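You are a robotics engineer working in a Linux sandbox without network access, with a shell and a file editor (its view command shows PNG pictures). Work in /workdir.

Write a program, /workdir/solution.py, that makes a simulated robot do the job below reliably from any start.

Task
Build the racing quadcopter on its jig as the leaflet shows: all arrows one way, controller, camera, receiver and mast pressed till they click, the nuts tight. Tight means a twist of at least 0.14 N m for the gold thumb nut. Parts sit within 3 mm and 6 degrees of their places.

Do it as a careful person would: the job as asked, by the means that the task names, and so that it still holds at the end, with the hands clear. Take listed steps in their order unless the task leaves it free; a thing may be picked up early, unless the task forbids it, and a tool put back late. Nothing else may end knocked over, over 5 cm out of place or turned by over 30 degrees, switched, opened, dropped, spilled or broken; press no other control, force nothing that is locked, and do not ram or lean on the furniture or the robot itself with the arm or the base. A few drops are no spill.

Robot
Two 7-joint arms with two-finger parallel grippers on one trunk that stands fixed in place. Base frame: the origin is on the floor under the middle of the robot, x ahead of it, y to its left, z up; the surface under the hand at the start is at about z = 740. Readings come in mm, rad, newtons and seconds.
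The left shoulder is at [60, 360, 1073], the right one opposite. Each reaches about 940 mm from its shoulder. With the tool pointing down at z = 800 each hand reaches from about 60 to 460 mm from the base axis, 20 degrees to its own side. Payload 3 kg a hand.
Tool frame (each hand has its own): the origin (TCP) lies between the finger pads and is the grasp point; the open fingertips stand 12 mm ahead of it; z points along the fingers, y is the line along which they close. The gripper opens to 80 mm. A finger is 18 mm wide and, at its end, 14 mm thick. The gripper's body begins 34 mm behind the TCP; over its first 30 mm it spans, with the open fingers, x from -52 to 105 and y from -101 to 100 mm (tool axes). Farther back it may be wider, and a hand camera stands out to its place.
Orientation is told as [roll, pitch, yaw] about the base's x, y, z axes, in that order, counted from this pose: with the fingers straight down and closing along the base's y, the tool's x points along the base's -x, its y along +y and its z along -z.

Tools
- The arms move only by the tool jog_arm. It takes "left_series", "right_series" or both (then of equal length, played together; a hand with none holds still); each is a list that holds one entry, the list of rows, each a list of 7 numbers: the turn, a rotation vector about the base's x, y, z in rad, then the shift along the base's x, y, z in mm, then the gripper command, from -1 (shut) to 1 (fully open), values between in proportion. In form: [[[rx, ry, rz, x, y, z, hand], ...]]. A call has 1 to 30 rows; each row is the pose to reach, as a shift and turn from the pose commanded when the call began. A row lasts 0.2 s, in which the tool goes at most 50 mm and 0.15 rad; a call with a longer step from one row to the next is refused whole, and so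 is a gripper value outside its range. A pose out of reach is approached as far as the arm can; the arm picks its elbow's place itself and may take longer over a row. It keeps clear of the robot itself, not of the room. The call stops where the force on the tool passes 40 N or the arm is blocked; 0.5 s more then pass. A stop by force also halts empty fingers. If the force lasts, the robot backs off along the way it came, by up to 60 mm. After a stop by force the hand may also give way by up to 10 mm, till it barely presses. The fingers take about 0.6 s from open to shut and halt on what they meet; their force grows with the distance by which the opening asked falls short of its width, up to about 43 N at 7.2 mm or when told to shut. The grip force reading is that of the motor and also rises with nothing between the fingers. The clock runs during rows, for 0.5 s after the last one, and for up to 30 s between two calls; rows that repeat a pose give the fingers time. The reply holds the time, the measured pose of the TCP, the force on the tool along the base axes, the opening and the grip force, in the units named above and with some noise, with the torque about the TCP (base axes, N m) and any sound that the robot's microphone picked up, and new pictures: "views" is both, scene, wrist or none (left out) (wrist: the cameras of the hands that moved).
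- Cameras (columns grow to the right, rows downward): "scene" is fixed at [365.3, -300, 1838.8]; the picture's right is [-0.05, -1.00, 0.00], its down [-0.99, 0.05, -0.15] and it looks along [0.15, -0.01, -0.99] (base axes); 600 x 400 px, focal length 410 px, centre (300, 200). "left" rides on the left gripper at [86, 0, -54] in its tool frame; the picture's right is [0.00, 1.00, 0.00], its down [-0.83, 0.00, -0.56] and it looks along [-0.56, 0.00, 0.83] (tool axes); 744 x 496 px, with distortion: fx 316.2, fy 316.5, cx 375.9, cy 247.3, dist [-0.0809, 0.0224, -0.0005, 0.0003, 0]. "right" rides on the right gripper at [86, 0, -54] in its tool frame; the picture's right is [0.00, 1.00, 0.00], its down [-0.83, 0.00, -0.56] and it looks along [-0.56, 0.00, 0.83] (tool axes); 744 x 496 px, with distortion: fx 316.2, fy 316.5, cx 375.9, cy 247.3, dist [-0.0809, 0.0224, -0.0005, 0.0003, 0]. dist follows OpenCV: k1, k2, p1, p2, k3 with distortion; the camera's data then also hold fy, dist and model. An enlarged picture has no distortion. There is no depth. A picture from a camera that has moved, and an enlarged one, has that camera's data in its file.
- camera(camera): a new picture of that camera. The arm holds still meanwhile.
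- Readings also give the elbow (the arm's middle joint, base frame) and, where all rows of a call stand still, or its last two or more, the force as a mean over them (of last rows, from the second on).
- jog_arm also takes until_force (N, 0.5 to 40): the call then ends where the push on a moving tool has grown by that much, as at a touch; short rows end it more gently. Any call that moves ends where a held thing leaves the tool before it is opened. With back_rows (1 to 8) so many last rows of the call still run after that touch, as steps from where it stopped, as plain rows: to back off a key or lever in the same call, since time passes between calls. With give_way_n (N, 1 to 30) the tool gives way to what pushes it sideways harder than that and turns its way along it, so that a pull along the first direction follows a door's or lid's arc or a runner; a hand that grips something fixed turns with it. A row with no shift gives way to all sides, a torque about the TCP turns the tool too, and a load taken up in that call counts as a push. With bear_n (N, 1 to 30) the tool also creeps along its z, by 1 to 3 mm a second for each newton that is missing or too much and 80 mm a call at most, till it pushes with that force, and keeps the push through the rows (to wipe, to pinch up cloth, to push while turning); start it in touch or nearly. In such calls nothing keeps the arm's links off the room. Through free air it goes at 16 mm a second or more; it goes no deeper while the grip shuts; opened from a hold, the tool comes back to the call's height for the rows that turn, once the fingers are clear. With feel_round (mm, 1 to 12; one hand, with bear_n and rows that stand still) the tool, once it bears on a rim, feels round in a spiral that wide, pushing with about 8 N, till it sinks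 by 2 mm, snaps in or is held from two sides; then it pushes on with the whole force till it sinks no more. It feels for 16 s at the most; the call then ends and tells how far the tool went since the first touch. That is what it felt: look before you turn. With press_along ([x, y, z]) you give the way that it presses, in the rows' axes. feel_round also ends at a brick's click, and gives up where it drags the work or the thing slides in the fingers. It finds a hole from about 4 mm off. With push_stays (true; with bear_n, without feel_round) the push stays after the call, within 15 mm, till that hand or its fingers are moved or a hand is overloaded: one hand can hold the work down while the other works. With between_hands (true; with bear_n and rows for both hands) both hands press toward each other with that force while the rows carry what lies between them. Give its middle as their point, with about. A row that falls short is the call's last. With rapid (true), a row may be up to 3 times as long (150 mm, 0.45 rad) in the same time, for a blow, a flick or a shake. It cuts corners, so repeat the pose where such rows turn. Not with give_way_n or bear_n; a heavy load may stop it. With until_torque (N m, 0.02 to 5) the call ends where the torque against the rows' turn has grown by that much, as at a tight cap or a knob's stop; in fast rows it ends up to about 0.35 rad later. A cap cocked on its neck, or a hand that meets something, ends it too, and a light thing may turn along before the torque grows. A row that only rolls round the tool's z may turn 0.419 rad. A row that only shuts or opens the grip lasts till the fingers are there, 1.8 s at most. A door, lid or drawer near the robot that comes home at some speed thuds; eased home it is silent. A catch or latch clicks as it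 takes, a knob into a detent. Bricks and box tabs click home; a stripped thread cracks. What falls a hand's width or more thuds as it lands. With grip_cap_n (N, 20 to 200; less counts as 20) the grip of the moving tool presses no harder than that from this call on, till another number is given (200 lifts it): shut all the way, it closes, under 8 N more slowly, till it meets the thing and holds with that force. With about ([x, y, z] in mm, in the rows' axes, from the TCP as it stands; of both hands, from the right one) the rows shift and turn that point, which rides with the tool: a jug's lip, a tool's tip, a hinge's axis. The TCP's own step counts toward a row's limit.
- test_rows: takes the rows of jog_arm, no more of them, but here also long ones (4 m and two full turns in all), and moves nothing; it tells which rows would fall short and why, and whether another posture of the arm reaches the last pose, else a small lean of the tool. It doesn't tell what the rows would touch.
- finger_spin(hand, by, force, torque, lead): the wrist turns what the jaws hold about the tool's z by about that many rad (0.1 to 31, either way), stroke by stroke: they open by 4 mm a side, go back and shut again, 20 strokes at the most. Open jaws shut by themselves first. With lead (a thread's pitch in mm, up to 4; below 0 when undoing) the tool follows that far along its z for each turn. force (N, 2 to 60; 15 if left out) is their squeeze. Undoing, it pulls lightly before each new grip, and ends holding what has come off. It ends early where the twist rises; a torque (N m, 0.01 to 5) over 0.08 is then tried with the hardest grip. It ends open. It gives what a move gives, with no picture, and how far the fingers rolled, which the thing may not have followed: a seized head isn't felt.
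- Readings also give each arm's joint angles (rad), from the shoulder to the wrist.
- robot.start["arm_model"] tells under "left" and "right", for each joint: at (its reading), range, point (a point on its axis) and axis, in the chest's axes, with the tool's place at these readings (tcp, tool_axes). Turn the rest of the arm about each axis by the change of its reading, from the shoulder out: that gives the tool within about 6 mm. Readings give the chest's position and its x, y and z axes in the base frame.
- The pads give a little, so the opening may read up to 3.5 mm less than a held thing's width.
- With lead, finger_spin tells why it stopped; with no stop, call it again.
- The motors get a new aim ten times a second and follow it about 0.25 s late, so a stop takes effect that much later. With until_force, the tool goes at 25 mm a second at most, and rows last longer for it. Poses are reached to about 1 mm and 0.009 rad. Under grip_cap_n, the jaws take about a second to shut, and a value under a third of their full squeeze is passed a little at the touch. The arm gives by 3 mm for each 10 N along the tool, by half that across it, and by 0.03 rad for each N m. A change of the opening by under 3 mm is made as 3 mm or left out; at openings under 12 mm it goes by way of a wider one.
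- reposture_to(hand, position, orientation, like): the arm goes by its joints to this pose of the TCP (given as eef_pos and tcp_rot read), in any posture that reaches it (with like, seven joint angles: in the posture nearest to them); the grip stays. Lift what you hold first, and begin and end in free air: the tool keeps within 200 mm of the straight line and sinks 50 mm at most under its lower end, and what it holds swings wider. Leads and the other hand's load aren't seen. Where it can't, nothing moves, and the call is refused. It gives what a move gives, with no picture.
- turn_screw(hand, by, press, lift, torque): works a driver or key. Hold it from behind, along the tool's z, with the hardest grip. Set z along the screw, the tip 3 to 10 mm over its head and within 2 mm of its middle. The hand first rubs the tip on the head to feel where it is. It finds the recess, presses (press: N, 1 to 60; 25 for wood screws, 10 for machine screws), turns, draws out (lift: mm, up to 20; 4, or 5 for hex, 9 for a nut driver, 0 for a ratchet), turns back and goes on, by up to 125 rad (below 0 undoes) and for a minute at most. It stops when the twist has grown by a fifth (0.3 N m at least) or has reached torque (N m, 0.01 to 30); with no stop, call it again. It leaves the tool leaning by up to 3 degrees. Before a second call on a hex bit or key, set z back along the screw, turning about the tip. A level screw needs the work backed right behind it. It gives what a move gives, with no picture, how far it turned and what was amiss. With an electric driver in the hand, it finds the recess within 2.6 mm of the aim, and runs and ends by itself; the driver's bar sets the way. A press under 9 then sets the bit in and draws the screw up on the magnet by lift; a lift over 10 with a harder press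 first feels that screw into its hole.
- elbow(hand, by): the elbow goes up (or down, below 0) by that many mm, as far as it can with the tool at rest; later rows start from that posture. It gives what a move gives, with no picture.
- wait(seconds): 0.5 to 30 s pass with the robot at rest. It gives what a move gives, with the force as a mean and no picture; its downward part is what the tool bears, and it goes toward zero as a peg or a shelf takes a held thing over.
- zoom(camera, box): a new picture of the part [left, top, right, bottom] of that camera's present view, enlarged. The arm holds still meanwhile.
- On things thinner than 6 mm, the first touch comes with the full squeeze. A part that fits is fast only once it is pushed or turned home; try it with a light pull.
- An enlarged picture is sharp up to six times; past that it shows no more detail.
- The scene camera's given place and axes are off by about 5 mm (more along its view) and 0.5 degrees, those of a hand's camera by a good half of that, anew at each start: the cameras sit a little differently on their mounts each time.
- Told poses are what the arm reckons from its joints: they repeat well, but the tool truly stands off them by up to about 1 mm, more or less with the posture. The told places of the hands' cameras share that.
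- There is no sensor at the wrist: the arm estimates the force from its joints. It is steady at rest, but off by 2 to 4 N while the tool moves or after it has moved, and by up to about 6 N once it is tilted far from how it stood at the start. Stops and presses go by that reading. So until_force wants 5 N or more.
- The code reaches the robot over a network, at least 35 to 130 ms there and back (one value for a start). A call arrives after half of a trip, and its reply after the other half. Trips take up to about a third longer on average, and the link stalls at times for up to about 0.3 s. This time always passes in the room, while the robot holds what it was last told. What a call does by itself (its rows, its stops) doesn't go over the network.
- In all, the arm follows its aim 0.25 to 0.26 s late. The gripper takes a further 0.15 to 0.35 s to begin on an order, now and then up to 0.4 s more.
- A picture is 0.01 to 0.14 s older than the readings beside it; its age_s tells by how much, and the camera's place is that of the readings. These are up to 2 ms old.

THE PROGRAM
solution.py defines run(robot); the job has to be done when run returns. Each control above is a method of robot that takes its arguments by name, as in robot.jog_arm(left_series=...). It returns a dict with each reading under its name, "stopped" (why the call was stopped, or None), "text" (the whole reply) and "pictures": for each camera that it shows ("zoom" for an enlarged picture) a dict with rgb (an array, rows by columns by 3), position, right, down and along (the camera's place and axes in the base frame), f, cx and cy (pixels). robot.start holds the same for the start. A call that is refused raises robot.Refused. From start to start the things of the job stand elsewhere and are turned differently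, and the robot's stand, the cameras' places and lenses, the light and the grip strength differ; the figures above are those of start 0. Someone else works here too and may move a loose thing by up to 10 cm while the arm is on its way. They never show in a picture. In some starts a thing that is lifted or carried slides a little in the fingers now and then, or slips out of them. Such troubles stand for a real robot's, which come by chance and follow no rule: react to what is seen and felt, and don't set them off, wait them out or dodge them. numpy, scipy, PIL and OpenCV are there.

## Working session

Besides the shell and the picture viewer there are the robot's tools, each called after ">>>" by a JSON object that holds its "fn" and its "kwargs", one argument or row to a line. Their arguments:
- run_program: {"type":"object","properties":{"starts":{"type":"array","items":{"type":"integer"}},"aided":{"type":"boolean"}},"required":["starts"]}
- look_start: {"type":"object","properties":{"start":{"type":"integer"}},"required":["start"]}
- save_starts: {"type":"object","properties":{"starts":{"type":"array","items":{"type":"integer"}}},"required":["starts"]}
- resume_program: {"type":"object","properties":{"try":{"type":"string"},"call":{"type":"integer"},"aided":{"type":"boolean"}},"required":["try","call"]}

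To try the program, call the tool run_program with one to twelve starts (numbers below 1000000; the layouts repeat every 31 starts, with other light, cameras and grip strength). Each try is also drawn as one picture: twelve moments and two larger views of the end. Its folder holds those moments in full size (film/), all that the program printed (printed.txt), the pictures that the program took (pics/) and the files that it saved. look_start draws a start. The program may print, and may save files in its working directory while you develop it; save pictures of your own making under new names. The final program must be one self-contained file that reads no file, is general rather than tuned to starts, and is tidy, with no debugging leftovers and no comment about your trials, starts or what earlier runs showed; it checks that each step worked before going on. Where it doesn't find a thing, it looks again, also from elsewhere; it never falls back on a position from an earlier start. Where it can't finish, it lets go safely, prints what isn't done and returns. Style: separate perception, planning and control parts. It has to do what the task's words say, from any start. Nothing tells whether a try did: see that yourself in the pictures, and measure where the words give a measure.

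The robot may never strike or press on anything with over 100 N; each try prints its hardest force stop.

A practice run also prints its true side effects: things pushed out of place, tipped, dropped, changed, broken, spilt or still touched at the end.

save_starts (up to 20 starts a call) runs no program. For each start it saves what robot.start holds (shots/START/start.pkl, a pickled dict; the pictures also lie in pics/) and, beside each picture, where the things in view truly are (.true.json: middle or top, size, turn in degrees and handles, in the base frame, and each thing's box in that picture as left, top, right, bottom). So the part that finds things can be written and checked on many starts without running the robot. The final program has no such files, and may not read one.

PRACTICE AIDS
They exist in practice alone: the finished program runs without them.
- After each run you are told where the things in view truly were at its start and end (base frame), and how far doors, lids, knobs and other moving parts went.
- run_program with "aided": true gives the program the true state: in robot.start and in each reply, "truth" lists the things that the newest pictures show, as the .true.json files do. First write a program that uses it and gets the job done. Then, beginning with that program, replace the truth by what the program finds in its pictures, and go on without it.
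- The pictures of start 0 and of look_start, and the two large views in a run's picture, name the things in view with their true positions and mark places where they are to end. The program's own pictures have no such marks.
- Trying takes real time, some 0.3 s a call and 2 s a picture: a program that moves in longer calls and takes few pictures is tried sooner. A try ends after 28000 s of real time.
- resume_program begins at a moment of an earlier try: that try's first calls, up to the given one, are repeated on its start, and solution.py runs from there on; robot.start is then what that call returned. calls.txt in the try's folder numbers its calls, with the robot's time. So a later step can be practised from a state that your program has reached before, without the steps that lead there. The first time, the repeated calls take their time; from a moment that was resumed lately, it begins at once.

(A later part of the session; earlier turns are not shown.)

```bash
cd /workdir && cat src/i_grasp.py src/j_tactics.py
```

```text
# =====================================================================================
# Planning, part 3: grasps, ways to let go, and strokes that draw a far part nearer
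# =====================================================================================

Grasp = namedtuple("Grasp", "pose opening pinch firm roomy cost")
Release = namedtuple("Release", "turns cost pose rest")
Stroke = namedtuple("Stroke", "start pull cost")
LEANS = np.array([0, 15, -15, 28, -26, -34, 40, 49, 55]) * DEG  # about the closing line; above zero the camera goes up
LEAN_AT_RELEASE = {"standoff": 9 * DEG, "mast": 9 * DEG, "nut": 15 * DEG, "camera": 20 * DEG, "receiver": 20 * DEG,
                   "controller": 30 * DEG, "power board": 30 * DEG}
HOES = ("orange arm", "white arm")
STROKE_TURNS, STROKE_SLOPES = range(-45, 46, 5), np.array([38, 32, 26, 21, 17]) * DEG
EASY_STRETCH = 688.0


def strain(stretch):
    return max(0.0, stretch - EASY_STRETCH) / 10


def tool_frame(across, ahead):
    pose = np.eye(4)
    ahead = unit(ahead - (ahead @ across) * across)
    pose[:3, :3] = np.c_[cross(across, ahead), across, ahead]
    return pose


def pinch_poses(pose, pinch):
    """Each way to set the fingers at this pinch of a part: the tool's pose, its lean, whether it is square on, and
    the slope of the line between the two faces."""
    point, upright = apply(pose, pinch.point), pose[2, 2] > 0.85
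    lines = np.outer((1, -1), unit(np.array(pinch.axis, float))) if pinch.axis else at_height(circle(0, 0, 1, 24), 0)
    for across in lines @ pose[:3, :3].T:
        if abs(across[2]) > (0.45 if pinch.axis or upright else 0.14):
            continue
        if upright:
            yield shift(*point) @ tool_frame(across, -pose[:3, 2]) @ shift(z=pinch.sink - 12), 0.0, True, across[2]
        for closing in [unit(across * [1, 1, 0])] * int(abs(across[2]) < 0.27) + [across] * int(abs(across[2]) > 0.14):
            for lean in LEANS[int(pose[2, 2] > 0.9995):]:
                inset = shift(4.5 * np.clip(lean / 0.5, -1, 1), 0, pinch.sink * (1 - 0.3 * abs(lean)) - 12)
                yield shift(*point) @ tool_frame(closing, -UP) @ turn(y=lean) @ inset, lean, False, across[2]


def skew_pinches(thing):
    """Pinches along level lines: across a motor arm's bar, or any way through a small part that isn't round from above.

    A finger is kept from between the receiver's antennas, where it would stick.
    """
    if "plate" in thing.kind or thing.kind in ROUND and abs(thing.pose[2, 2]) > 0.7:
        return []
    middles = [np.r_[thing.shape.solids[0].middle[:2], thing.shape.middle[2]]]
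    lines, pinches = at_height(circle(0, 0, 1, 24)[:12], 0), []
    if thing.kind in HOES:
        middles, lines = np.array([(x, 0, 4) for x in range(-16, 105, 8)]), [unit(cross(UP, thing.pose[:3, 0]))]
    for middle, line in itertools.product(middles, lines):
        along, aside = np.array([line, cross(UP, line)]) @ thing.pose[:3, :3]
        points = part_points(thing.kind) - middle
        extent = points[np.abs(points @ aside) < 11] @ along
        point = middle + along * (extent.max() + extent.min()) / 2
        cost = 2.5 + (thing.kind in HOES) * abs(middle[0] - 48) / 25
        if thing.kind != "receiver" or abs(along[0]) < 0.6:
            pinches.append(Pinch(tuple(point), tuple(along), np.ptp(extent), 5, 0.8, cost, True))
    return pinches


def grasps(world, thing, things, pinches):
    """The grasps at these pinches of a part at which the hand touches none of these things, cheapest first."""
    found, spare = [], 0 if "plate" in thing.kind else 1
    for pinch in pinches:
        options = list(pinch_poses(thing.pose, pinch))
        if not options:
            continue
        poses = np.array([option[0] for option in options])
        slants = np.array([option[3] for option in options]) - poses[:, 2, 1]
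        limit = (apply(thing.pose, pinch.point)[2] - placed(poses, PAD[PAD[:, 1] == 0])[..., 2].min(1)
                 - np.abs(slants) * pinch.width / 2 - pinch.least + 1e-6)
        misses = world.misses_at(thing, pinch)
        shut = np.maximum(finger_rise(world, poses, pinch.width, things) + spare,
                          palm_rise(world, poses, things + [thing]))
        todo = np.flatnonzero(shut < limit)
        for play, price in ((13, 0.0), (7.5, 0.5)):
            opening = min(pinch.width + play, FULLY_OPEN)
            if not len(todo):
                break
            rise = np.maximum(shut[todo], finger_rise(world, poses[todo], opening, things + [thing]) + spare).clip(0)
            fits = rise < limit[todo]
            chosen, rise, todo = todo[fits], rise[fits], todo[~fits]
            if not len(chosen):
                continue
            final = poses[chosen].copy()
            final[:, 2, 3] += rise
            palm = placed(final, PALM_POINTS[::3])
            roomy = palm_rise(world, final, things, ROOMY) < 0
            price = price + 0.5 * (finger_rise(world, final, opening, things, WIDE) > 1) + 0.5 * ~roomy
            price = price + 1.5 * ((world.clutter_at(palm) > palm[..., 2]).sum(1) > 2)
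            for pose, index, room, extra in zip(final, chosen, roomy, price + rise / 8 + 1.5 * misses):
                _, lean, square, _ = options[index]
                firm = square and pinch.cost < 1 and misses < 2
                found.append(Grasp(pose, opening, pinch, firm, room, pinch.cost + abs(lean) * 1.5 + extra))
    return sorted(found, key=lambda grasp: grasp.cost)


def load_of(thing, tool, pinch):
    """The load as the fingers leave it when they shut at that pinch: square between their pads."""
    hold = inverse(tool) @ thing.pose
    point = apply(hold, pinch.point)
    if pinch.axis:
        line = hold[:3, :3] @ unit(np.array(pinch.axis, float))
        spin = cross(line * np.sign(line[1]), ACROSS) * ([0, 0, 1] if "plate" in thing.kind else 1)
    else:
        spin = cross(hold[:3, 2], hold[:3, 2] * [1, 0, 1])
    hold = shift(*point * [1, 0, 1]) @ turn(*spin) @ shift(*-point) @ hold
    if thing.kind == "standoff" and hold[2, 2] > 0:  # its two ends are alike
        hold = hold @ shift(z=30) @ turn(x=np.pi)
    return Load(thing, hold, pinch)


def seat_options(world, seat, load):
    """The ways to bring a part to its seat, as (cost, tool pose, opening at which to let go), cheapest first."""
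    spins = np.linspace(0, 2 * np.pi, 24, endpoint=False) if seat.kind in ROUND else [0]
    poses = np.array([world.jig.pose @ seat.pose @ turn(z=spin) @ inverse(load.hold) for spin in spins])
    things, width = world.fixed() + world.to_come(seat), load.pinch.width
    shut, options = hand_rise(world, poses, width, things), {}
    for play, price in ((5, 1.0), (8, 0.4), (13, 0.0)):
        opening = min(width + play, FULLY_OPEN)
        rise = np.maximum(shut, finger_rise(world, poses, opening, things))
        price = price + 0.5 * (finger_rise(world, poses, opening, things, WIDE) > 0.5)
        options.update({k: (price[k], poses[k], opening) for k in np.flatnonzero(rise < 0.6)})
    return sorted(options.values(), key=lambda option: option[0])


@functools.cache
def turns_to_upright(kind):
    """For each rest of a part, how many times it has to be set down anew until it stands upright."""
    ups = [rest[2, :3] for rest in rests(kind)]
    lines = [unit(np.array(pinch.axis or ALONG, float)) for pinch in PINCHES[kind]]
    counts = [0] + [4] * (len(ups) - 1)
    for _, (a, b) in itertools.product(range(3), itertools.permutations(range(len(ups)), 2)):
        if ups[a] @ ups[b] > -0.3 and any(abs(line @ ups[a]) < 0.3 and abs(line @ ups[b]) < 0.3 for line in lines):
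            counts[a] = min(counts[a], counts[b] + 1)
    return counts


def to_topple(load):
    """Whether the load is a motor arm that lies upside down, which no pinch can turn onto its side."""
    return load.pinch.skew and load.thing.kind in HOES and load.thing.pose[2, 2] < -0.5


def opening_for(load):
    return min(load.pinch.width + 9 + 15 * to_topple(load), FULLY_OPEN)


def releases(level, load):
    """The ways to set the load down at the origin of a bare table, best first.

    A skew load keeps its side down, or else is put down aslant, to settle or to roll on by itself.
    """
    kind, shape, found, lay = load.thing.kind, load.thing.shape, [], rest_of(load.thing.kind, load.thing.pose)
    attitudes = [(rest, 0, 0) for number, rest in enumerate(rests(kind)) if number == lay or not load.pinch.skew]
    attitudes += [(grounded(shape, load.thing.pose), 0, 3)] * load.pinch.skew
    if to_topple(load):
        attitudes = [(grounded(shape, rests(kind)[-1] @ turn(x=0.42 * way)), way, 0) for way in (1, -1)]
    hand = np.vstack([finger_points(opening_for(load))[::2], PALM_POINTS[::3]])
    margins = np.where(hand[:, 2] < -33, 3.0, 0.2)
    for rest, roll, price in attitudes:
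        if kind in ROUND and rest_of(kind, rest):
            down = inverse(load.hold)[:2, 2]
            rest = rest @ turn(z=np.arctan2(-rest[2, 1], -rest[2, 0]) - np.arctan2(down[1], down[0]))
        tool = rest @ inverse(load.hold)
        if abs(tool[2, 1]) > 0.45:
            continue
        for lean in np.arange(0, LEAN_AT_RELEASE.get(kind, 6 * DEG) + 1e-6, 3 * DEG):
            pose = turn(*tool[:3, 1] * lean * np.sign(cross(tool[:3, 2], -UP) @ tool[:3, 1])) @ rest
            pose = raised(pose, -lowest(shape, pose))
            drop = max(0.0, (margins - apply(pose @ inverse(load.hold), hand)[:, 2]).max())
            if drop < (2.5 if shape.radius < 50 else 7) and (pose @ inverse(load.hold))[2, 2] < -0.35:
                end = laid_flat(kind, rest @ turn(x=roll), level, 1e4 * UP)
                found.append(Release(turns_to_upright(kind)[rest_of(kind, end)], price + 4 * lean + drop / 3,
                                     raised(pose, level + drop), end))
                break
    return sorted(found, key=lambda release: release[:2])


def free_spots(world, thing, shoulders, avoid):
    """Places on the bare table, within easy reach from these shoulders, that have room for a part; best first."""
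    jig, pitch = world.jig.middle, 5.0
    places = np.stack(np.mgrid[jig[0] - 340:jig[0] + 150:pitch, jig[1] - 420:jig[1] + 520:pitch], -1)
    taken = world.heights(places, WIDE, world.others(thing)) > world.level + 1
    taken |= world.clutter_at(places) > world.level + 1
    taken |= (np.abs(places - jig[:2]) < np.abs(world.jig.high - jig)[:2] + 15).all(-1)
    room = distance_transform_edt(np.pad(~taken, 1))[1:-1, 1:-1] * pitch
    reach = np.array([norm(places - shoulder[:2]) for shoulder in shoulders])
    cost = (-np.minimum(room - 0.8 * thing.shape.radius, 40) / 12
            + np.maximum(reach.max(0) - 660, 0) / 30 + np.maximum(420 - reach.min(0), 0) / 30
            + norm(places - thing.middle[:2]) / 600 + norm(places - jig[:2]) / 400)
    for out, distance in world.walls:
        cost += np.maximum(130 - distance + places @ out[:2], 0) / 30
    for other in avoid:
        cost += np.maximum(150 + thing.shape.radius / 2 - norm(places - other.middle[:2]), 0) / 15
    cost[(room < min(thing.shape.radius, 34) + 4) | (reach.max(0) > 780)] = np.inf
    spots = []
    while len(spots) < 16 and np.isfinite(cost.min()):
        spots.append(places[np.unravel_index(cost.argmin(), cost.shape)])
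        cost[norm(places - spots[-1]) < 35] = np.inf
    return spots


def is_hoe(load):
    """Whether a motor arm is held by its motor so that its bar slopes away from the hand."""
    bar = -load.hold[:3, 0]
    return load.thing.kind in HOES and bar[2] > 0.4 and abs(bar[1]) < 0.55 and inverse(load.hold)[0, 3] > 80


@functools.cache
def hoe_loads():
    """The best ways of holding a motor arm to draw things with."""
    hoe = Thing(HOES[0], np.eye(4), 0.0)
    poses = [pose for pose, lean, _, _ in pinch_poses(hoe.pose, MOTOR_PINCH) if round(lean / DEG) in (-34, 49, 55)]
    return list(filter(is_hoe, (load_of(hoe, pose, MOTOR_PINCH) for pose in poses)))


def hoe_poses(target, bearing):
    """Poses of a motor arm whose end dips behind a part, for a pull about that way: (cost, pose, turn from there)."""
    points, tip = apply(target.pose, part_points(target.kind)), SHAPES[HOES[0]].corners[:, 0].min()
    aims = [apply(target.pose, pinch.point) for pinch in PINCHES[target.kind] if pinch.cost < 1]
    offsets = (0, 9, -9) if 25 < target.shape.radius < 50 else (0,)
    for aim, aside, offset in itertools.product(aims[:3 if target.shape.radius > 50 else 1], STROKE_TURNS, offsets):
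        frame = flat(*aim[:2], target.low[2], bearing + aside * DEG) @ shift(y=offset)
        band = apply(inverse(frame), points)
        band = band[np.abs(band[:, 1]) < 9]
        top = band[:, 2].max()
        heights = {max(top - dip, min(2.5, top / 2)) for dip in (4, 9, 50)}
        for slope, height in itertools.product(STROKE_SLOPES, heights):
            behind = (band[:, 0] - np.maximum(band[:, 2] + 2 - height, 0) / np.tan(slope)).min() - 2.5
            cost = abs(aside) / 40 + abs(offset) / 18 - 3 * slope + 8 / max(top - height, 3)
            yield cost, frame @ shift(behind, 0, height) @ turn(y=-slope) @ shift(-tip), aside


def strokes(world, load, target, arm, things):
    """The ways to lower the bar's end behind a far part and to draw that toward the arm's shoulder, cheapest first."""
    bearing, points = np.arctan2(*(arm.shoulder - target.middle)[1::-1]), apply(target.pose, part_points(target.kind))
    bar, distances, pulls, options = apply(load.hold, part_points(load.thing.kind)), np.arange(8, 121, 8), {}, []
    for aside in STROKE_TURNS:
        way = turn(z=bearing + aside * DEG)[:3, 0]
        track = points[:, :2] + distances[:, None, None] * way[:2]
        free = world.heights(track, WIDE, things).max(1) < target.low[2] + 2
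        pulls[aside] = way * (distances[np.cumprod(free) > 0].max(initial=6) - 6)
    for cost, pose, aside in hoe_poses(target, bearing):
        start = pose @ inverse(load.hold)
        stretch = arm.stretch(start)
        for veer in {0, np.clip(aside, -20, 20)} if stretch < WRIST_REACH else ():
            pull = pulls[aside - veer]
            if norm(pull) > 35:
                options.append(Stroke(start, pull, cost + strain(stretch) + abs(veer) / 30 - norm(pull) / 40))

    def clear(tools):
        return ((hand_rise(world, tools, load.pinch.width, things, WIDE) < -2)
                & (world.rise(placed(tools, bar), WIDE, things) < -1))

    options.sort(key=lambda stroke: stroke.cost)
    for batch in (options[first:first + 40] for first in range(0, len(options), 40)):
        for start, pull, cost in itertools.compress(batch, clear(np.array([stroke.start for stroke in batch]))):
            pull = pull * np.cumprod(clear(np.array([shift(*pull * k / 11) @ start for k in range(1, 12)]))).sum() / 11
            if norm(pull) > 35 and hand_rise(world, start[None], load.pinch.width, [target], WIDE)[0] < -2:
                yield Stroke(start, pull, cost)
# =====================================================================================
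# Planning, part 4: what to do next with a part.
# A goal is what the part is wanted for: a seat to fill, or a far part to draw nearer with it.
# =====================================================================================

Move = namedtuple("Move", "side grasp direct")  # direct: in this grasp the part can serve its goal at once


def turn_between(start, end):
    return norm(step_between(start, end)[3:])


class Tactics:
    def __init__(self, world, planners):
        self.world, self.planners, self.verdicts = world, planners, {}

    def nearest_side(self, thing):
        return min(self.planners, key=lambda side: norm(thing.middle - self.planners[side].arm.shoulder))

    def side_for(self, goal):
        return self.nearest_side(goal) if isinstance(goal, Thing) else "right"

    def last_seat(self, thing):
        return self.world.open_seats(thing.kind)[-1]

    def strain(self, side, pose):
        return strain(self.planners[side].arm.stretch(pose))

    def easy(self, side, grasp):
        return grasp.roomy and self.strain(side, grasp.pose) == 0

    def can_take(self, side, grasp):
        """Whether the arm gets to the grasp, to the place above it, and to the place from which it looks at it."""
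        planner = self.planners[side]
        if not planner.reaches(grasp.pose):
            return False
        poses = planner.viewpoint(grasp.pose), planner.hover(grasp.pose, FULLY_OPEN, None)
        return poses[0] is not None and planner.reaches(*poses, grasp.pose)

    def all_grasps(self, thing, things):
        """Pairs of side and grasp that are not plainly too far; the skew ones come last."""
        for pinches in (PINCHES[thing.kind], skew_pinches(thing)):
            for grasp, side in itertools.product(grasps(self.world, thing, things, pinches), ("right", "left")):
                if self.planners[side].arm.stretch(grasp.pose) < WRIST_REACH:
                    yield side, grasp

    def seat_poses(self, seat, load, start):
        """The (tool pose, opening to let go) pairs with which the right hand can seat the load, best first."""
        options = seat_options(self.world, seat, load)
        options.sort(key=lambda option: option[0] + 0.1 * turn_between(start, option[1])
                     + 0.15 * abs(heading_of(option[1])))
        return ((pose, opening) for _, pose, opening in options if self.planners["right"].reaches(pose))

    def strokes(self, target, load, things):
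        """The strokes on a far part that the nearer arm can make with this load, best first."""
        planner = self.planners[self.nearest_side(target)]
        for start, pull, cost in itertools.islice(strokes(self.world, load, target, planner.arm, things), 40):
            if planner.reaches(start, raised(start, 40)):
                pulls = (pull, pull * min(1, 45 / norm(pull)))
                yield from itertools.islice(
                    (Stroke(start, pull, cost) for pull in pulls if planner.reaches(start, shift(*pull) @ start)), 1)

    def least_stroke_cost(self, target):
        """What the best stroke on a far part would cost, however the motor arm had to be held for it."""
        middles = [thing.middle for thing in [target] + self.world.loose() if thing.kind not in HOES]
        case = "stroke", len(self.world.fixed()), *np.round(np.ravel(middles) / 4)
        if case not in self.verdicts:
            things = self.world.others(target, *self.world.loose(*HOES))
            firsts = [next(self.strokes(target, load, things), None) for load in hoe_loads()]
            self.verdicts[case] = min((stroke.cost for stroke in firsts if stroke), default=np.inf)
        return self.verdicts[case]

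    def serves(self, thing, grasp, goal):
        load = load_of(thing, grasp.pose, grasp.pinch)
        if isinstance(goal, Thing):
            stroke = is_hoe(load) and next(self.strokes(goal, load, self.world.others(thing, goal)), None)
            return stroke and stroke.cost < self.least_stroke_cost(goal) + 1.5
        return grasp.firm and any(self.seat_poses(goal, load, grasp.pose))

    def first_release(self, thing, grasp):
        load = load_of(thing, grasp.pose, grasp.pinch)
        return next(iter(releases(self.world.level, load)), None)

    def promising(self, thing, goal, things):
        """Whether a part that lay there could next be used for the goal, or at least be turned toward upright."""
        side, turns = self.side_for(goal), turns_to_upright(thing.kind)[rest_of(thing.kind, thing.pose)]
        for grasp in grasps(self.world, thing, things, PINCHES[thing.kind]):
            if self.easy(side, grasp):
                release = turns and self.first_release(thing, grasp)
                useful = release and release.turns < turns if turns else self.serves(thing, grasp, goal)
                if useful and self.can_take(side, grasp):
                    return True
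        return False

    def set_downs(self, side, load, start, goal, avoid=(), picky=True):
        """Tool poses at which to let go of the load, each with the part's pose then; if picky, nearer its goal."""
        world, thing, planner = self.world, load.thing, self.planners[side]
        things = world.others(thing)
        later = things + ([] if isinstance(goal, Thing) else world.to_come(goal))
        spots = free_spots(world, thing, [planner.arm.shoulder, self.planners[self.side_for(goal)].arm.shoulder], avoid)
        for release, spot in itertools.product(releases(world.level, load)[:2], spots):
            ahead = heading_of(start) - heading_of(release.pose @ inverse(load.hold))
            frames = np.array([flat(*spot, 0, ahead + k * np.pi / 6) for k in sorted(range(-6, 6), key=abs)])
            tools = frames @ release.pose @ inverse(load.hold)
            points = placed(frames @ release.rest, part_points(thing.kind))
            free = world.heights(points[..., :2], ROOMY, things).max(1) < world.level + 1
            free &= (world.clutter_at(points) > world.level + 1).mean(1) < 0.1
            free &= hand_rise(world, tools, opening_for(load), things, WIDE) < 0.6
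            usable = ((tool, frame @ release.rest) for frame, tool in zip(frames[free], tools[free])
                      if self.strain(side, tool) == 0 and planner.reaches(tool, raised(tool, 80))
                      and (not picky or self.promising(Thing(thing.kind, frame @ release.rest, 2.0), goal, later)))
            yield from itertools.islice(usable, 2)

    def ways_to_be_rid_of(self, side, load, start, goal, avoid):
        """Set-downs that bring the load nearer to its goal, then any others, and last the place that it came from."""
        for picky in (True, False):
            yield from itertools.islice(self.set_downs(side, load, start, goal, avoid, picky), 4)
        tool = load.thing.pose @ inverse(load.hold)
        rise = max(0.0, hand_rise(self.world, tool[None], load.pinch.width, self.world.others(load.thing))[0])
        if rise < 6:
            yield raised(tool, rise), load.thing.pose

    def direct_moves(self, thing, goal, start):
        side, options = self.side_for(goal), grasps(self.world, thing, self.world.others(thing), PINCHES[thing.kind])
        for grasp in sorted(options, key=lambda grasp: self.effort(side, grasp, start)):
            if self.strain(side, grasp.pose) < 3 and self.serves(thing, grasp, goal) and self.can_take(side, grasp):
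                yield Move(side, grasp, True)

    def effort(self, side, grasp, start):
        return (grasp.cost + 0.25 * turn_between(start, grasp.pose) + 0.1 * abs(heading_of(grasp.pose))
                + self.strain(side, grasp.pose) + (side == "left") * (0.3 + max(0.0, -grasp.pose[1, 3]) / 150))

    def moves(self, thing, goal, at_once, starts):
        """The ways to take a part with the hands that stand at these starts, best first."""
        if at_once and self.side_for(goal) in starts:
            yield from self.direct_moves(thing, goal, starts[self.side_for(goal)])
        ranked = []
        for side, grasp in self.all_grasps(thing, self.world.others(thing)):
            release = side in starts and self.first_release(thing, grasp)
            if release:
                ranked.append((10 * release.turns + release.cost + self.effort(side, grasp, starts[side]), side, grasp))
        reachable = (entry for entry in sorted(ranked, key=lambda entry: entry[0]) if self.can_take(*entry[1:]))
        for _, side, grasp in itertools.islice(reachable, 12):
            load = load_of(thing, grasp.pose, grasp.pinch)
            if any(self.set_downs(side, load, grasp.pose, goal)):
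                yield Move(side, grasp, False)

    def awkward(self, thing):
        """Whether a part would be hard to take, if it stayed where it is until its turn."""
        place = thing.kind, *np.round(thing.middle / 4)
        if place not in self.verdicts:
            later = self.world.fixed() + self.world.to_come(self.last_seat(thing))
            self.verdicts[place] = not any(self.easy(side, grasp) and self.can_take(side, grasp)
                                           for side, grasp in self.all_grasps(thing, later))
        return self.verdicts[place]

    def fewest_in_the_way(self, thing, ways):
        """The loose parts that block that one of the ways which has the fewest; a way is a test for one part."""
        near = [other for other in self.world.loose() if other is not thing and norm(other.middle - thing.middle) < 330]
        blockers = ([other for other in near if blocks(other)] for blocks in itertools.islice(ways, 25))
        return min(blockers, key=len, default=None)

    def pinch_blockers(self, thing):
        """The loose parts that keep the hands from a part; None if no hand would reach it even without them."""
        return self.fewest_in_the_way(thing, (
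            lambda other, grasp=grasp: hand_rise(self.world, grasp.pose[None], grasp.opening, [other])[0] > 0.05
            for side, grasp in self.all_grasps(thing, self.world.fixed()) if self.can_take(side, grasp)))

    def stroke_blockers(self, target):
        """The loose parts that are in the way of drawing a far part nearer; None if it cannot be done anyhow."""
        def blocks(other, stroke, load):
            shares = np.linspace(0, min(1, 70 / norm(stroke.pull)), 8)[:, None, None]
            bar = apply(load.hold, part_points(load.thing.kind))
            hand = np.vstack([bar, finger_points(load.pinch.width), PALM_POINTS])
            outline = at_height(apply(target.pose, part_points(target.kind))[:, :2], target.low[2] + 4)
            points = np.vstack([outline, apply(stroke.start, hand)]) + shares * stroke.pull
            return (other.heights(points, WIDE + 2) > points[..., 2] - 3).any()

        options = [(stroke, load) for load in hoe_loads()
                   for stroke in itertools.islice(self.strokes(target, load, self.world.fixed()), 3)]
        options.sort(key=lambda option: option[0].cost)
        ways = (functools.partial(blocks, stroke=stroke, load=load) for stroke, load in options)
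        return self.fewest_in_the_way(target, ways)
```

```bash
cd /workdir && cat src/g_arm.py src/k_hand.py src/h_route.py; cat devlog.py; cat tmp/sub.py
```

```text
# =====================================================================================
# Planning, part 1: an arm's kinematics
# =====================================================================================

WRIST_REACH = 710.0
BALL = unit(np.array([p for p in itertools.product((-1, -0.4, 0.4, 1), repeat=3) if np.abs(p).max() == 1]
                     + [*np.eye(3), *-np.eye(3)]))
BALL_RADII = np.array([85, 85, 58, 58, 50, 52, 54, 70, 66, 58, 54, 65, 65, 50.0])
BALL_SWAYS = np.array([1, 1, 0.5, 0.5, 0.1, 0.1, 0.1, 1, 1, 0.8, 0.6, 0, 0, 0])  # how much each moves with the elbow


class Arm:
    """Of the seven joints, the third swivels the elbow; it is chosen, and the others follow from the tool's pose."""

    def __init__(self, start, side):
        self.side, model = side, start["arm_model"][side]
        frame, origin = np.array(start["chest axes"]), np.array(start["chest position"])
        self.rest, self.limits = np.array(model["at"]), np.array(model["range"])
        points, axes = np.array(model["point"]) @ frame + origin, unit(np.array(model["axis"]) @ frame)
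        self.tool = shift(*np.array(model["tcp"]) @ frame + origin)
        self.tool[:3, :3] = Rotation.from_matrix((np.array(model["tool_axes"]) @ frame).T).as_matrix()
        self.shoulder, self.sense, wrist = points[0], np.sign(axes[0, 2]), apply(inverse(self.tool), points[5])
        self.wrist_behind, self.wrist_aside = -wrist[2], norm(wrist[:2])
        self.lines = np.stack([np.c_[points, np.ones(7)], np.c_[axes, np.zeros(7)]], -1)
        self.twists = np.zeros((7, 4, 4))
        self.twists[:, :3, :3] = np.cross(axes[:, None], np.eye(3)[None]).transpose(0, 2, 1)
        self.twists[:, :3, 3] = np.cross(points, axes)
        self.squares = self.twists @ self.twists

    def forward(self, joints):
        """The tool's pose, and each joint's place and axis; also for many postures at once."""
        angles = (joints - self.rest)[..., None, None]
        links = np.eye(4) + np.sin(angles) * self.twists + (1 - np.cos(angles)) * self.squares
        for k in range(1, 7):
            links[..., k, :, :] = links[..., k - 1, :, :] @ links[..., k, :, :]
        lines = links @ self.lines
        return links[..., 6, :, :] @ self.tool, lines[..., :3, 0], lines[..., :3, 1]

    def track(self, joints, pose):
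        """The joints near these that reach the pose with the same swivel, or None."""
        for _ in range(25):
            tool, points, axes = self.forward(joints)
            spin = cv2.Rodrigues(pose[:3, :3] @ tool[:3, :3].T)[0].ravel()
            miss = np.concatenate([(pose[:3, 3] - tool[:3, 3]) / 1000, spin])
            if norm(miss[:3]) < 2e-4 and norm(spin) < 1e-3:
                return joints
            slopes = np.vstack([cross(axes, tool[:3, 3] - points).T / 1000, axes.T]) * [1, 1, 0, 1, 1, 1, 1]
            change = slopes.T @ np.linalg.solve(slopes @ slopes.T + 1e-5 * np.eye(6), miss)
            joints = joints + change * min(1, 0.5 / np.abs(change).max())
        return None

    def stretch(self, pose):
        """How far from the shoulder the wrist is at the least, with the tool in this pose."""
        x, y, z = (self.shoulder - pose[:3, 3]) @ pose[:3, :3]
        return math.hypot(z + self.wrist_behind, math.hypot(x, y) - self.wrist_aside)

    def posture(self, pose, swivel=0.0):
        """The joints that reach the pose with the elbow up, or None."""
        if self.stretch(pose) > WRIST_REACH:
            return None
        behind = pose[:3, 3] - self.wrist_behind * pose[:3, 2] - self.shoulder
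        joints = np.array([np.arctan2(behind[1], behind[0]) * self.sense - 0.8 * swivel, 0.5, swivel, 1.6, 0, 1.04, 0])
        tool, _, axes = self.forward(joints)
        joints[6] = np.arctan2(cross(tool[:3, 1], pose[:3, 1]) @ axes[6], tool[:3, 1] @ pose[:3, 1])
        joints = self.track(joints, pose)
        if joints is not None:
            joints[6] = self.limits[6].mean() + wrap(joints[6] - self.limits[6].mean())
        return joints

    def slack(self, joints):
        """How far (rad) the joints are from the ends of their ranges; below zero also when the arm is too stretched."""
        stretch = norm(self.forward(joints)[1][5] - self.shoulder) - WRIST_REACH
        return min((joints - self.limits[:, 0]).min(), (self.limits[:, 1] - joints).min()) - max(stretch, 0) / 10

    def balls(self, postures):
        """For each posture, the middles of balls that cover the arm from the elbow on; the last three, the hand."""
        tools, points, axes = self.forward(postures)
        elbow, wrist, flange, beside = points[:, 3], points[:, 5], points[:, 6], 72 * axes[:, 5] * self.sense
        middles = [elbow + 45 * axes[:, 3], elbow - 45 * axes[:, 3], wrist, wrist + beside]
        middles += [flange - height * tools[:, :3, 2] for height in (20, 85, 150)]
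        middles += [elbow + share * (wrist - elbow) + aside * beside
                    for share, aside in ((0.2, 0), (0.4, 0.2), (0.6, 0.7), (0.8, 1))]
        hand = placed(tools, np.array([(0, -55, -60), (0, 55, -60), (65, 0, -60)]))
        return np.concatenate([np.stack(middles, 1), hand], 1)
# =====================================================================================
# Control, part 1: an arm with its gripper and camera
# =====================================================================================

GRIP_CAP = 60.0  # above the full squeeze; it only makes the fingers shut more gently


def camera_pose(picture):
    pose = shift(*picture["position"])
    axes = np.array([picture["right"], picture["down"], picture["along"]]).T
    pose[:3, :3] = Rotation.from_matrix(axes).as_matrix()
    return pose


class Dropped(Exception):
    """The part has left the fingers."""


class Hand:
    """Moves count from the measured pose, so that each one also makes up for what the one before fell short."""

    def __init__(self, robot, side):
        self.robot, self.side, self.arm = robot, side, Arm(robot.start, side)
        self.opening, self.load, self.least_width, self.sounds = FULLY_OPEN, None, 0.0, ""
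        self.read(robot.start)
        picture = robot.start["pictures"][side]
        self.mount = inverse(self.pose) @ camera_pose(picture)
        self.lens, self.neutral = View(picture, np.eye(4)), table_colour([picture["rgb"]])

    def read(self, reply):
        def reading(name):
            return np.array(reply[f"{self.side}_{name}"], float)

        self.pose = np.eye(4)
        self.pose[:3, :3] = Rotation.from_euler("xyz", reading("tcp_rot")).as_matrix() @ TOOL_DOWN[:3, :3]
        self.pose[:3, 3] = reading("eef_pos")
        self.joints, self.width = reading("joint angles"), float(reading("width"))
        self.force = reading("force")  #dev
        self.stopped, self.sounds = reply["stopped"], self.sounds + str(reply.get("heard") or "")
        log.reply(self, reply)  #dev
        if self.load and self.width < self.least_width:
            raise Dropped

    def use(self, tool, **arguments):
        self.read(getattr(self.robot, tool)(hand=self.side, **arguments))

    def jog(self, steps, **options):
        """One call with these steps (a shift, then a turn) from the present aim. Returns why it stopped, or None."""
        grip = float(np.clip(2 * self.opening / FULLY_OPEN - 1, -1, 1))
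        rows = [[float(number) for number in (*step[3:], *step[:3], grip)] for step in steps]
        log.call(self, rows, options)  #dev
        self.read(self.robot.jog_arm(**{f"{self.side}_series": [rows]}, **options))
        return self.stopped

    def follow(self, poses, **options):
        """Goes through the poses. Returns why it did not get to the last one, or None."""
        poses = list(poses)
        while poses:
            poses = subdivided(self.pose, poses[0]) + poses[1:]
            steps = [step_between(self.pose, pose) for pose in poses[:30]]
            steps = list(itertools.takewhile(lambda step: norm(step[3:]) < 2.9, steps))
            if self.jog(steps, **options):
                return self.stopped
            miss, poses = step_between(self.pose, poses[len(steps) - 1]), poses[len(steps):]
            if norm(miss[:3]) > 15 or norm(miss[3:]) > 0.12:
                return "the arm fell short"
        return None

    def swing(self, pose, joints):
        """Goes by the joints to a pose and posture. Returns why it stopped, or None.

        With a load it goes in stages, as the arm would choose another posture to keep that from tilting on a long way.
        """
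        stages = 1 + int(np.abs(joints - self.joints).max() / 1.0) * bool(self.load)
        way = np.linspace(self.joints, joints, stages + 1)[1:]
        return next(filter(None, map(self.reposture, [*self.arm.forward(way)[0][:-1], pose], way)), None)

    def reposture(self, pose, joints):
        orientation = Rotation.from_matrix((pose @ TOOL_DOWN)[:3, :3]).as_euler("xyz")
        try:
            log.call(self, [np.r_[pose[:3, 3], joints]], "swing")  #dev
            self.use("reposture_to", position=pose[:3, 3].tolist(), orientation=orientation.tolist(),
                     like=joints.tolist())
        except self.robot.Refused:
            log.say("refused", self.side, self.pose[:3, 3].round(), pose[:3, 3].round())  #dev
            way = np.linspace(self.joints, joints, 3 + int(np.abs(joints - self.joints).max() / 0.06))
            return self.follow([*self.arm.forward(way[1:-1])[0], pose])
        return self.stopped or ("the arm fell short" if norm((pose - self.pose)[:3, 3]) > 15 else None)

    def go(self, pose, **options):
        return self.follow(leg(self.pose, pose), **options)

    def creep(self, pose, stride, **options):
        """Goes straight to the pose in rows of about that length."""
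        step = step_between(self.pose, pose)
        count = int(np.clip(np.ceil(max(norm(step[:3]) / stride, norm(step[3:]) / 0.05)), 1, 30))
        return self.jog([step * (k + 1) / count for k in range(count)], **options)

    def hold_still(self, rows=1):
        self.jog(np.zeros((rows, 6)))

    def touch(self, pose, stride, force, near):
        """Creeps toward the pose till the hand meets something, and returns whether it did.

        The force reading wanders, so a stop that is not near the height expected counts only if it comes twice.
        """
        for _ in range(4):
            height = self.pose[2, 3]
            if not self.creep(pose, stride, until_force=force):
                return False
            if self.pose[2, 3] < near or self.pose[2, 3] > height - 0.4:
                break
        return True

    def grip(self, opening):
        """Moves the fingers; a stop by force halts them, so the order is then given again."""
        self.opening = opening
        for _ in range(3):
            if not self.jog(np.zeros((1, 6)), grip_cap_n=GRIP_CAP):
                break

    def look(self, around=None):
        """A picture; enlarged to show these points, if any are given."""
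        camera = self.pose @ self.mount
        if around is None:
            picture = self.robot.camera(camera=self.side)["pictures"][self.side]
        else:
            pixels = np.clip(self.lens.pixels(apply(inverse(camera), around)), 0, self.lens.size)
            share = np.clip((np.ptp(pixels, axis=0) / self.lens.size).max(), 1 / 6, 0.999)
            half = share * self.lens.size / 2
            middle = np.clip((pixels.min(0) + pixels.max(0)) / 2, half, self.lens.size - half)
            edges = np.r_[middle - half, middle + half].tolist()
            picture = self.robot.zoom(camera=self.side, box=edges)["pictures"]["zoom"]
        view = View(picture, camera, [(hand_shape(round(self.width)), self.pose)], self.neutral)
        log.view(self, view, picture)  #dev
        return view
# =====================================================================================
# Planning, part 2: routes through free air
# =====================================================================================

STRIDE, SWING = 46.0, 0.14  # the longest step and turn of one row
SNUG = 2.5  # the sideways margin that will do near the two ends of a route
SWIVELS = (0.0, -0.3, 0.3, -0.65, 0.65)
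PARKS = {"left": shift(360, 520, 1000) @ TOOL_DOWN, "right": shift(380, -380, 990) @ TOOL_DOWN}
HAND_CORNERS = np.array([(0, 0, 12), (0, 104, -60), (0, -104, -60), (106, 0, -60), (0, 0, -250)])
Stop = namedtuple("Stop", "pose joints")


def leg(start, end):
    """Rows that lead straight from one pose to another, and start and end gently."""
    step = step_between(start, end)
    length = max(norm(step[:3]) / STRIDE, norm(step[3:]) / SWING, 0.01)
    strides = np.array([0.45] + [1.0] * max(0, int(np.ceil(length - 0.9))) + [0.45] * int(length > 0.45))
    return [moved(start, share * step) for share in np.cumsum(strides) / strides.sum()]


def subdivided(start, end):
    step = step_between(start, end)
    count = int(max(norm(step[:3]) / 49.5, norm(step[3:]) / 0.148)) + 1
    return [moved(start, step * k / count) for k in range(1, count + 1)]


class Planner:
    """Plans for one arm, while the other one is parked."""

    def __init__(self, world, arm, other):
        self.world, self.arm, self.beside = world, arm, other.balls(other.posture(PARKS[other.side])[None])[0]

    def arm_clear(self, postures, sway=0.0):
        """For each posture, whether the arm keeps off the other arm, walls and things if its elbow sways so far."""
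        middles, radii = self.arm.balls(postures), BALL_RADII + sway * BALL_SWAYS
        gaps = norm(middles[:, :, None] - self.beside) - radii[:, None] - BALL_RADII
        points = (middles[:, :, None] + radii[:, None, None] * BALL)[:, :-3].reshape(len(postures), -1, 3)
        return (gaps.min((1, 2)) > 43 + sway) & (self.world.rise(points, WIDE, self.world.things) < -WIDE)

    def stances(self, *poses):
        """The postures at the first pose from which the arm gets to all the others as well."""
        for swivel in SWIVELS if max(map(self.arm.stretch, poses)) < WRIST_REACH else ():
            postures = []
            for pose in poses:
                joints = self.arm.track(postures[-1], pose) if postures else self.arm.posture(pose, swivel)
                if joints is None or self.arm.slack(joints) < 0.12:
                    break
                postures.append(joints)
            else:
                if self.arm_clear(np.array(postures), 8.0).all():
                    yield postures[0]

    def reaches(self, *poses):
        return next(self.stances(*poses), None) is not None

    def headroom(self, poses, width, load, margin=ROOMY):
        """How far the hand, with its load, has to go up at each pose to pass over everything."""
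        poses, things = np.array(poses), self.world.others(load and load.thing)
        points = [finger_points(width)[::3], PALM_POINTS[::2]]
        points += [apply(load.hold, part_points(load.thing.kind))] if load else []
        points = placed(poses, np.vstack(points))
        rise = self.world.rise(points, margin, things) + margin
        if margin < ROOMY:
            return rise
        clutter = (self.world.clutter_at(points) - points[..., 2]).max(1)
        return np.maximum(rise, np.minimum(clutter, 60 + self.world.level - poses[:, 2, 3]))

    def stops_from(self, pose, joints):
        """This stop and others, above it and on the way to where the hand can turn freely."""
        inward = (self.arm.shoulder - pose[:3, 3])[:2]
        to_hub = inward + [450, -170 * np.sign(self.arm.shoulder[1])]
        stops = [Stop(pose, joints)]
        offsets = [(0, 0), 0.4 * to_hub, to_hub] + [0.16 * inward] * int(norm(inward) > 650)
        for offset, height in list(itertools.product(offsets, (0, 45, 120, 220)))[1:]:
            there = shift(*offset, height) @ pose
            posture = self.arm.track(joints, there) if there[2, 3] < self.world.level + 380 else None
            stops += [Stop(there, posture)] if posture is not None and self.arm.slack(posture) > 0.06 else []
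        return stops

    def hazard(self, first, last, ends, width, load):
        """The price (s) of the risk in going from one stop to another by the joints; infinite if the way is blocked.

        An arm that starts too near to something may still move away from it.
        """
        corners = placed(self.arm.forward(np.linspace(first.joints, last.joints, 9))[0], HAND_CORNERS)
        postures = np.linspace(first.joints, last.joints, 8 + int(norm(np.diff(corners, axis=0)).max(1).sum() / 10))
        poses = self.arm.forward(postures)[0]
        line = np.linspace(first.pose, last.pose, len(poses))[:, :3, 3]
        if norm(poses[:, :3, 3] - line).max() > 150 or poses[:, 2, 3].min() < line[:, 2].min() - 35:
            return np.inf
        arm_clear, hand_clear = self.arm_clear(postures[::-2])[::-1], self.headroom(poses, width, load, SNUG) < -2
        if not (arm_clear[0 if arm_clear[0] else 3:].all() and hand_clear[0 if hand_clear[0] else 3:].all()):
            return np.inf
        corners = placed(poses, HAND_CORNERS[:4])
        from_ends = [norm((corners - apply(end, HAND_CORNERS[:4]))[..., :2]).max(1) for end in ends]
        far = poses[np.min(from_ends, axis=0) > 45]
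        if not len(far) or self.headroom(far, width, load).max() < 0:
            return 0.0
        return 12.0 if self.headroom(far, width, load, WIDE).max() < 0 else np.inf

    def quickest(self, stops, width, load):
        """The quickest safe way from the first of these stops to the last, by any of the others; or None."""
        postures, checked = np.array([stop.joints for stop in stops]), set()
        times = 1.0 + 1.3 * np.abs(postures[:, None] - postures).max(-1)
        cramped = self.headroom([stop.pose for stop in stops], width, load, SNUG) > -2
        times[:, ~self.arm_clear(postures) | cramped] = np.inf
        while True:
            before, path = dijkstra(times, indices=0, return_predecessors=True)[1], [len(stops) - 1]
            while path[0] > 0:
                path.insert(0, before[path[0]])
            if path[0] < 0:
                return None
            step = next((step for step in zip(path, path[1:]) if step not in checked), None)
            if step is None:
                return [stops[index] for index in path[1:]]
            times[step] += self.hazard(stops[step[0]], stops[step[1]], (stops[0].pose, stops[-1].pose), width, load)
            checked.add(step)

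    def route(self, start, joints, poses, width, load):
        """The stops on the way to the first of the poses, in a stance that suits them all; or None."""
        tracked = self.arm.track(joints, start)
        outward = self.stops_from(start, joints if tracked is None or np.abs(tracked - joints).max() > 0.3 else tracked)
        stances = sorted(self.stances(*poses), key=lambda last: 4 * abs(last[2]) + np.abs(last - joints).max())
        ways = (self.quickest(outward + self.stops_from(poses[0], last)[::-1], width, load) for last in stances[:3])
        return next(filter(None, ways), None)

    def viewpoint(self, pose):
        """The pose, a little way back from this one, from which the open hand's camera looks at what it is to take."""
        for back in (pose @ shift(z=-50), raised(pose, 50)):
            rise = self.headroom([back], FULLY_OPEN, None, WIDE)[0] + 4
            if rise < 45:
                return raised(back, max(0, rise))
        return None

    def hover(self, pose, width, load, least=10.0):
        """The pose straight above this one from which the hand can set off."""
        for height in np.arange(least, 130, 8):
            if self.headroom([raised(pose, height)], width, load, SNUG + 0.5)[0] < -3:
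                return raised(pose, height)
        return raised(pose, 130)
import pickle, time, numpy as np
class Log:
    def __init__(s): s.f=open('log.txt','w'); s.c=open('calls_log.txt','w'); s.t=0; s.n=0; s.calls=0; s.truth=None; s.t0=time.time(); s.keep=False; s.seen={}
    def __call__(s,*a):
        line=f'{s.t:6.1f} '+' '.join(map(str,a)); print(line,file=s.f,flush=True); print(line,file=s.c,flush=True)
    def say(s,*a): s(*a); print(f'{s.t:.0f}',*a)
    def call(s,hand,rows,options):
        print(f'   jog {hand.side} n={len(rows)} last={np.round(rows[-1],2)} {options}',file=s.c)
    def reply(s,hand,reply):
        s.t=reply['t']; s.truth=reply.get('truth')
        extra=[l for l in reply['text'].split('\n') if not l.startswith(('t:','left_','right_','chest')) and 'joints allow' not in l and not l.startswith('stops so far')]
        print(f'   -> {s.t:.1f} {hand.side[0]} {hand.pose[:3,3].round(2)} F{hand.force} w{hand.width} q{hand.joints[[2,6]]}',(reply['stopped'] or '').split('; the comm')[0],[e for e in extra if e and e!=reply['stopped']] or '',{k:v for k,v in reply.items() if 'allow' not in k and '_mean' not in k and not k.startswith(('stop','the ')) and k not in('stopped','text','t','pictures','truth','arm_model') and not k.startswith(('chest',)) and k.split('_',1)[-1] not in('eef_pos','tcp_rot','force','wrist_torque','width','finger_force','joint angles','elbow')} or '',file=s.c,flush=True)
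    def view(s,hand,view,picture):
        s.n+=1; w=s.world
        pickle.dump(dict(pic={k:v for k,v in picture.items() if k!='rgb'},rgb=__import__('cv2').imencode('.png',view.rgb)[1],camera=view.camera,tool=hand.pose,width=hand.width,side=hand.side,neutral=hand.neutral,t=s.t,truth=s.seen,
            things=[(t.kind,t.pose,t.doubt,bool(t.seat)) for t in w.things],level=w.level,walls=w.walls,load=hand.load and (hand.load.thing.kind,hand.load.hold)),open(f'v{s.n:03d}.pkl','wb'))
        print(f'   view {s.n}',file=s.c); print(f'   view {s.n}',file=s.f)
    def dump(s,w):
        pickle.dump(dict(things=[(t.kind,t.pose,t.doubt) for t in w.things],level=w.level,walls=w.walls,clutter=w.clutter,truth=s.truth),open('world.pkl','wb'))
def sub(f,a,b,n=1):
    f='/workdir/'+(f if '/' in f else 'src/'+[x for x in __import__('os').listdir('/workdir/src') if x.startswith(f)][0])
    s=open(f).read(); assert a in s,(f,a[:80]); assert n!=1 or s.count(a)==1,('twice',f,a[:80]); open(f,'w').write(s.replace(a,b))
```

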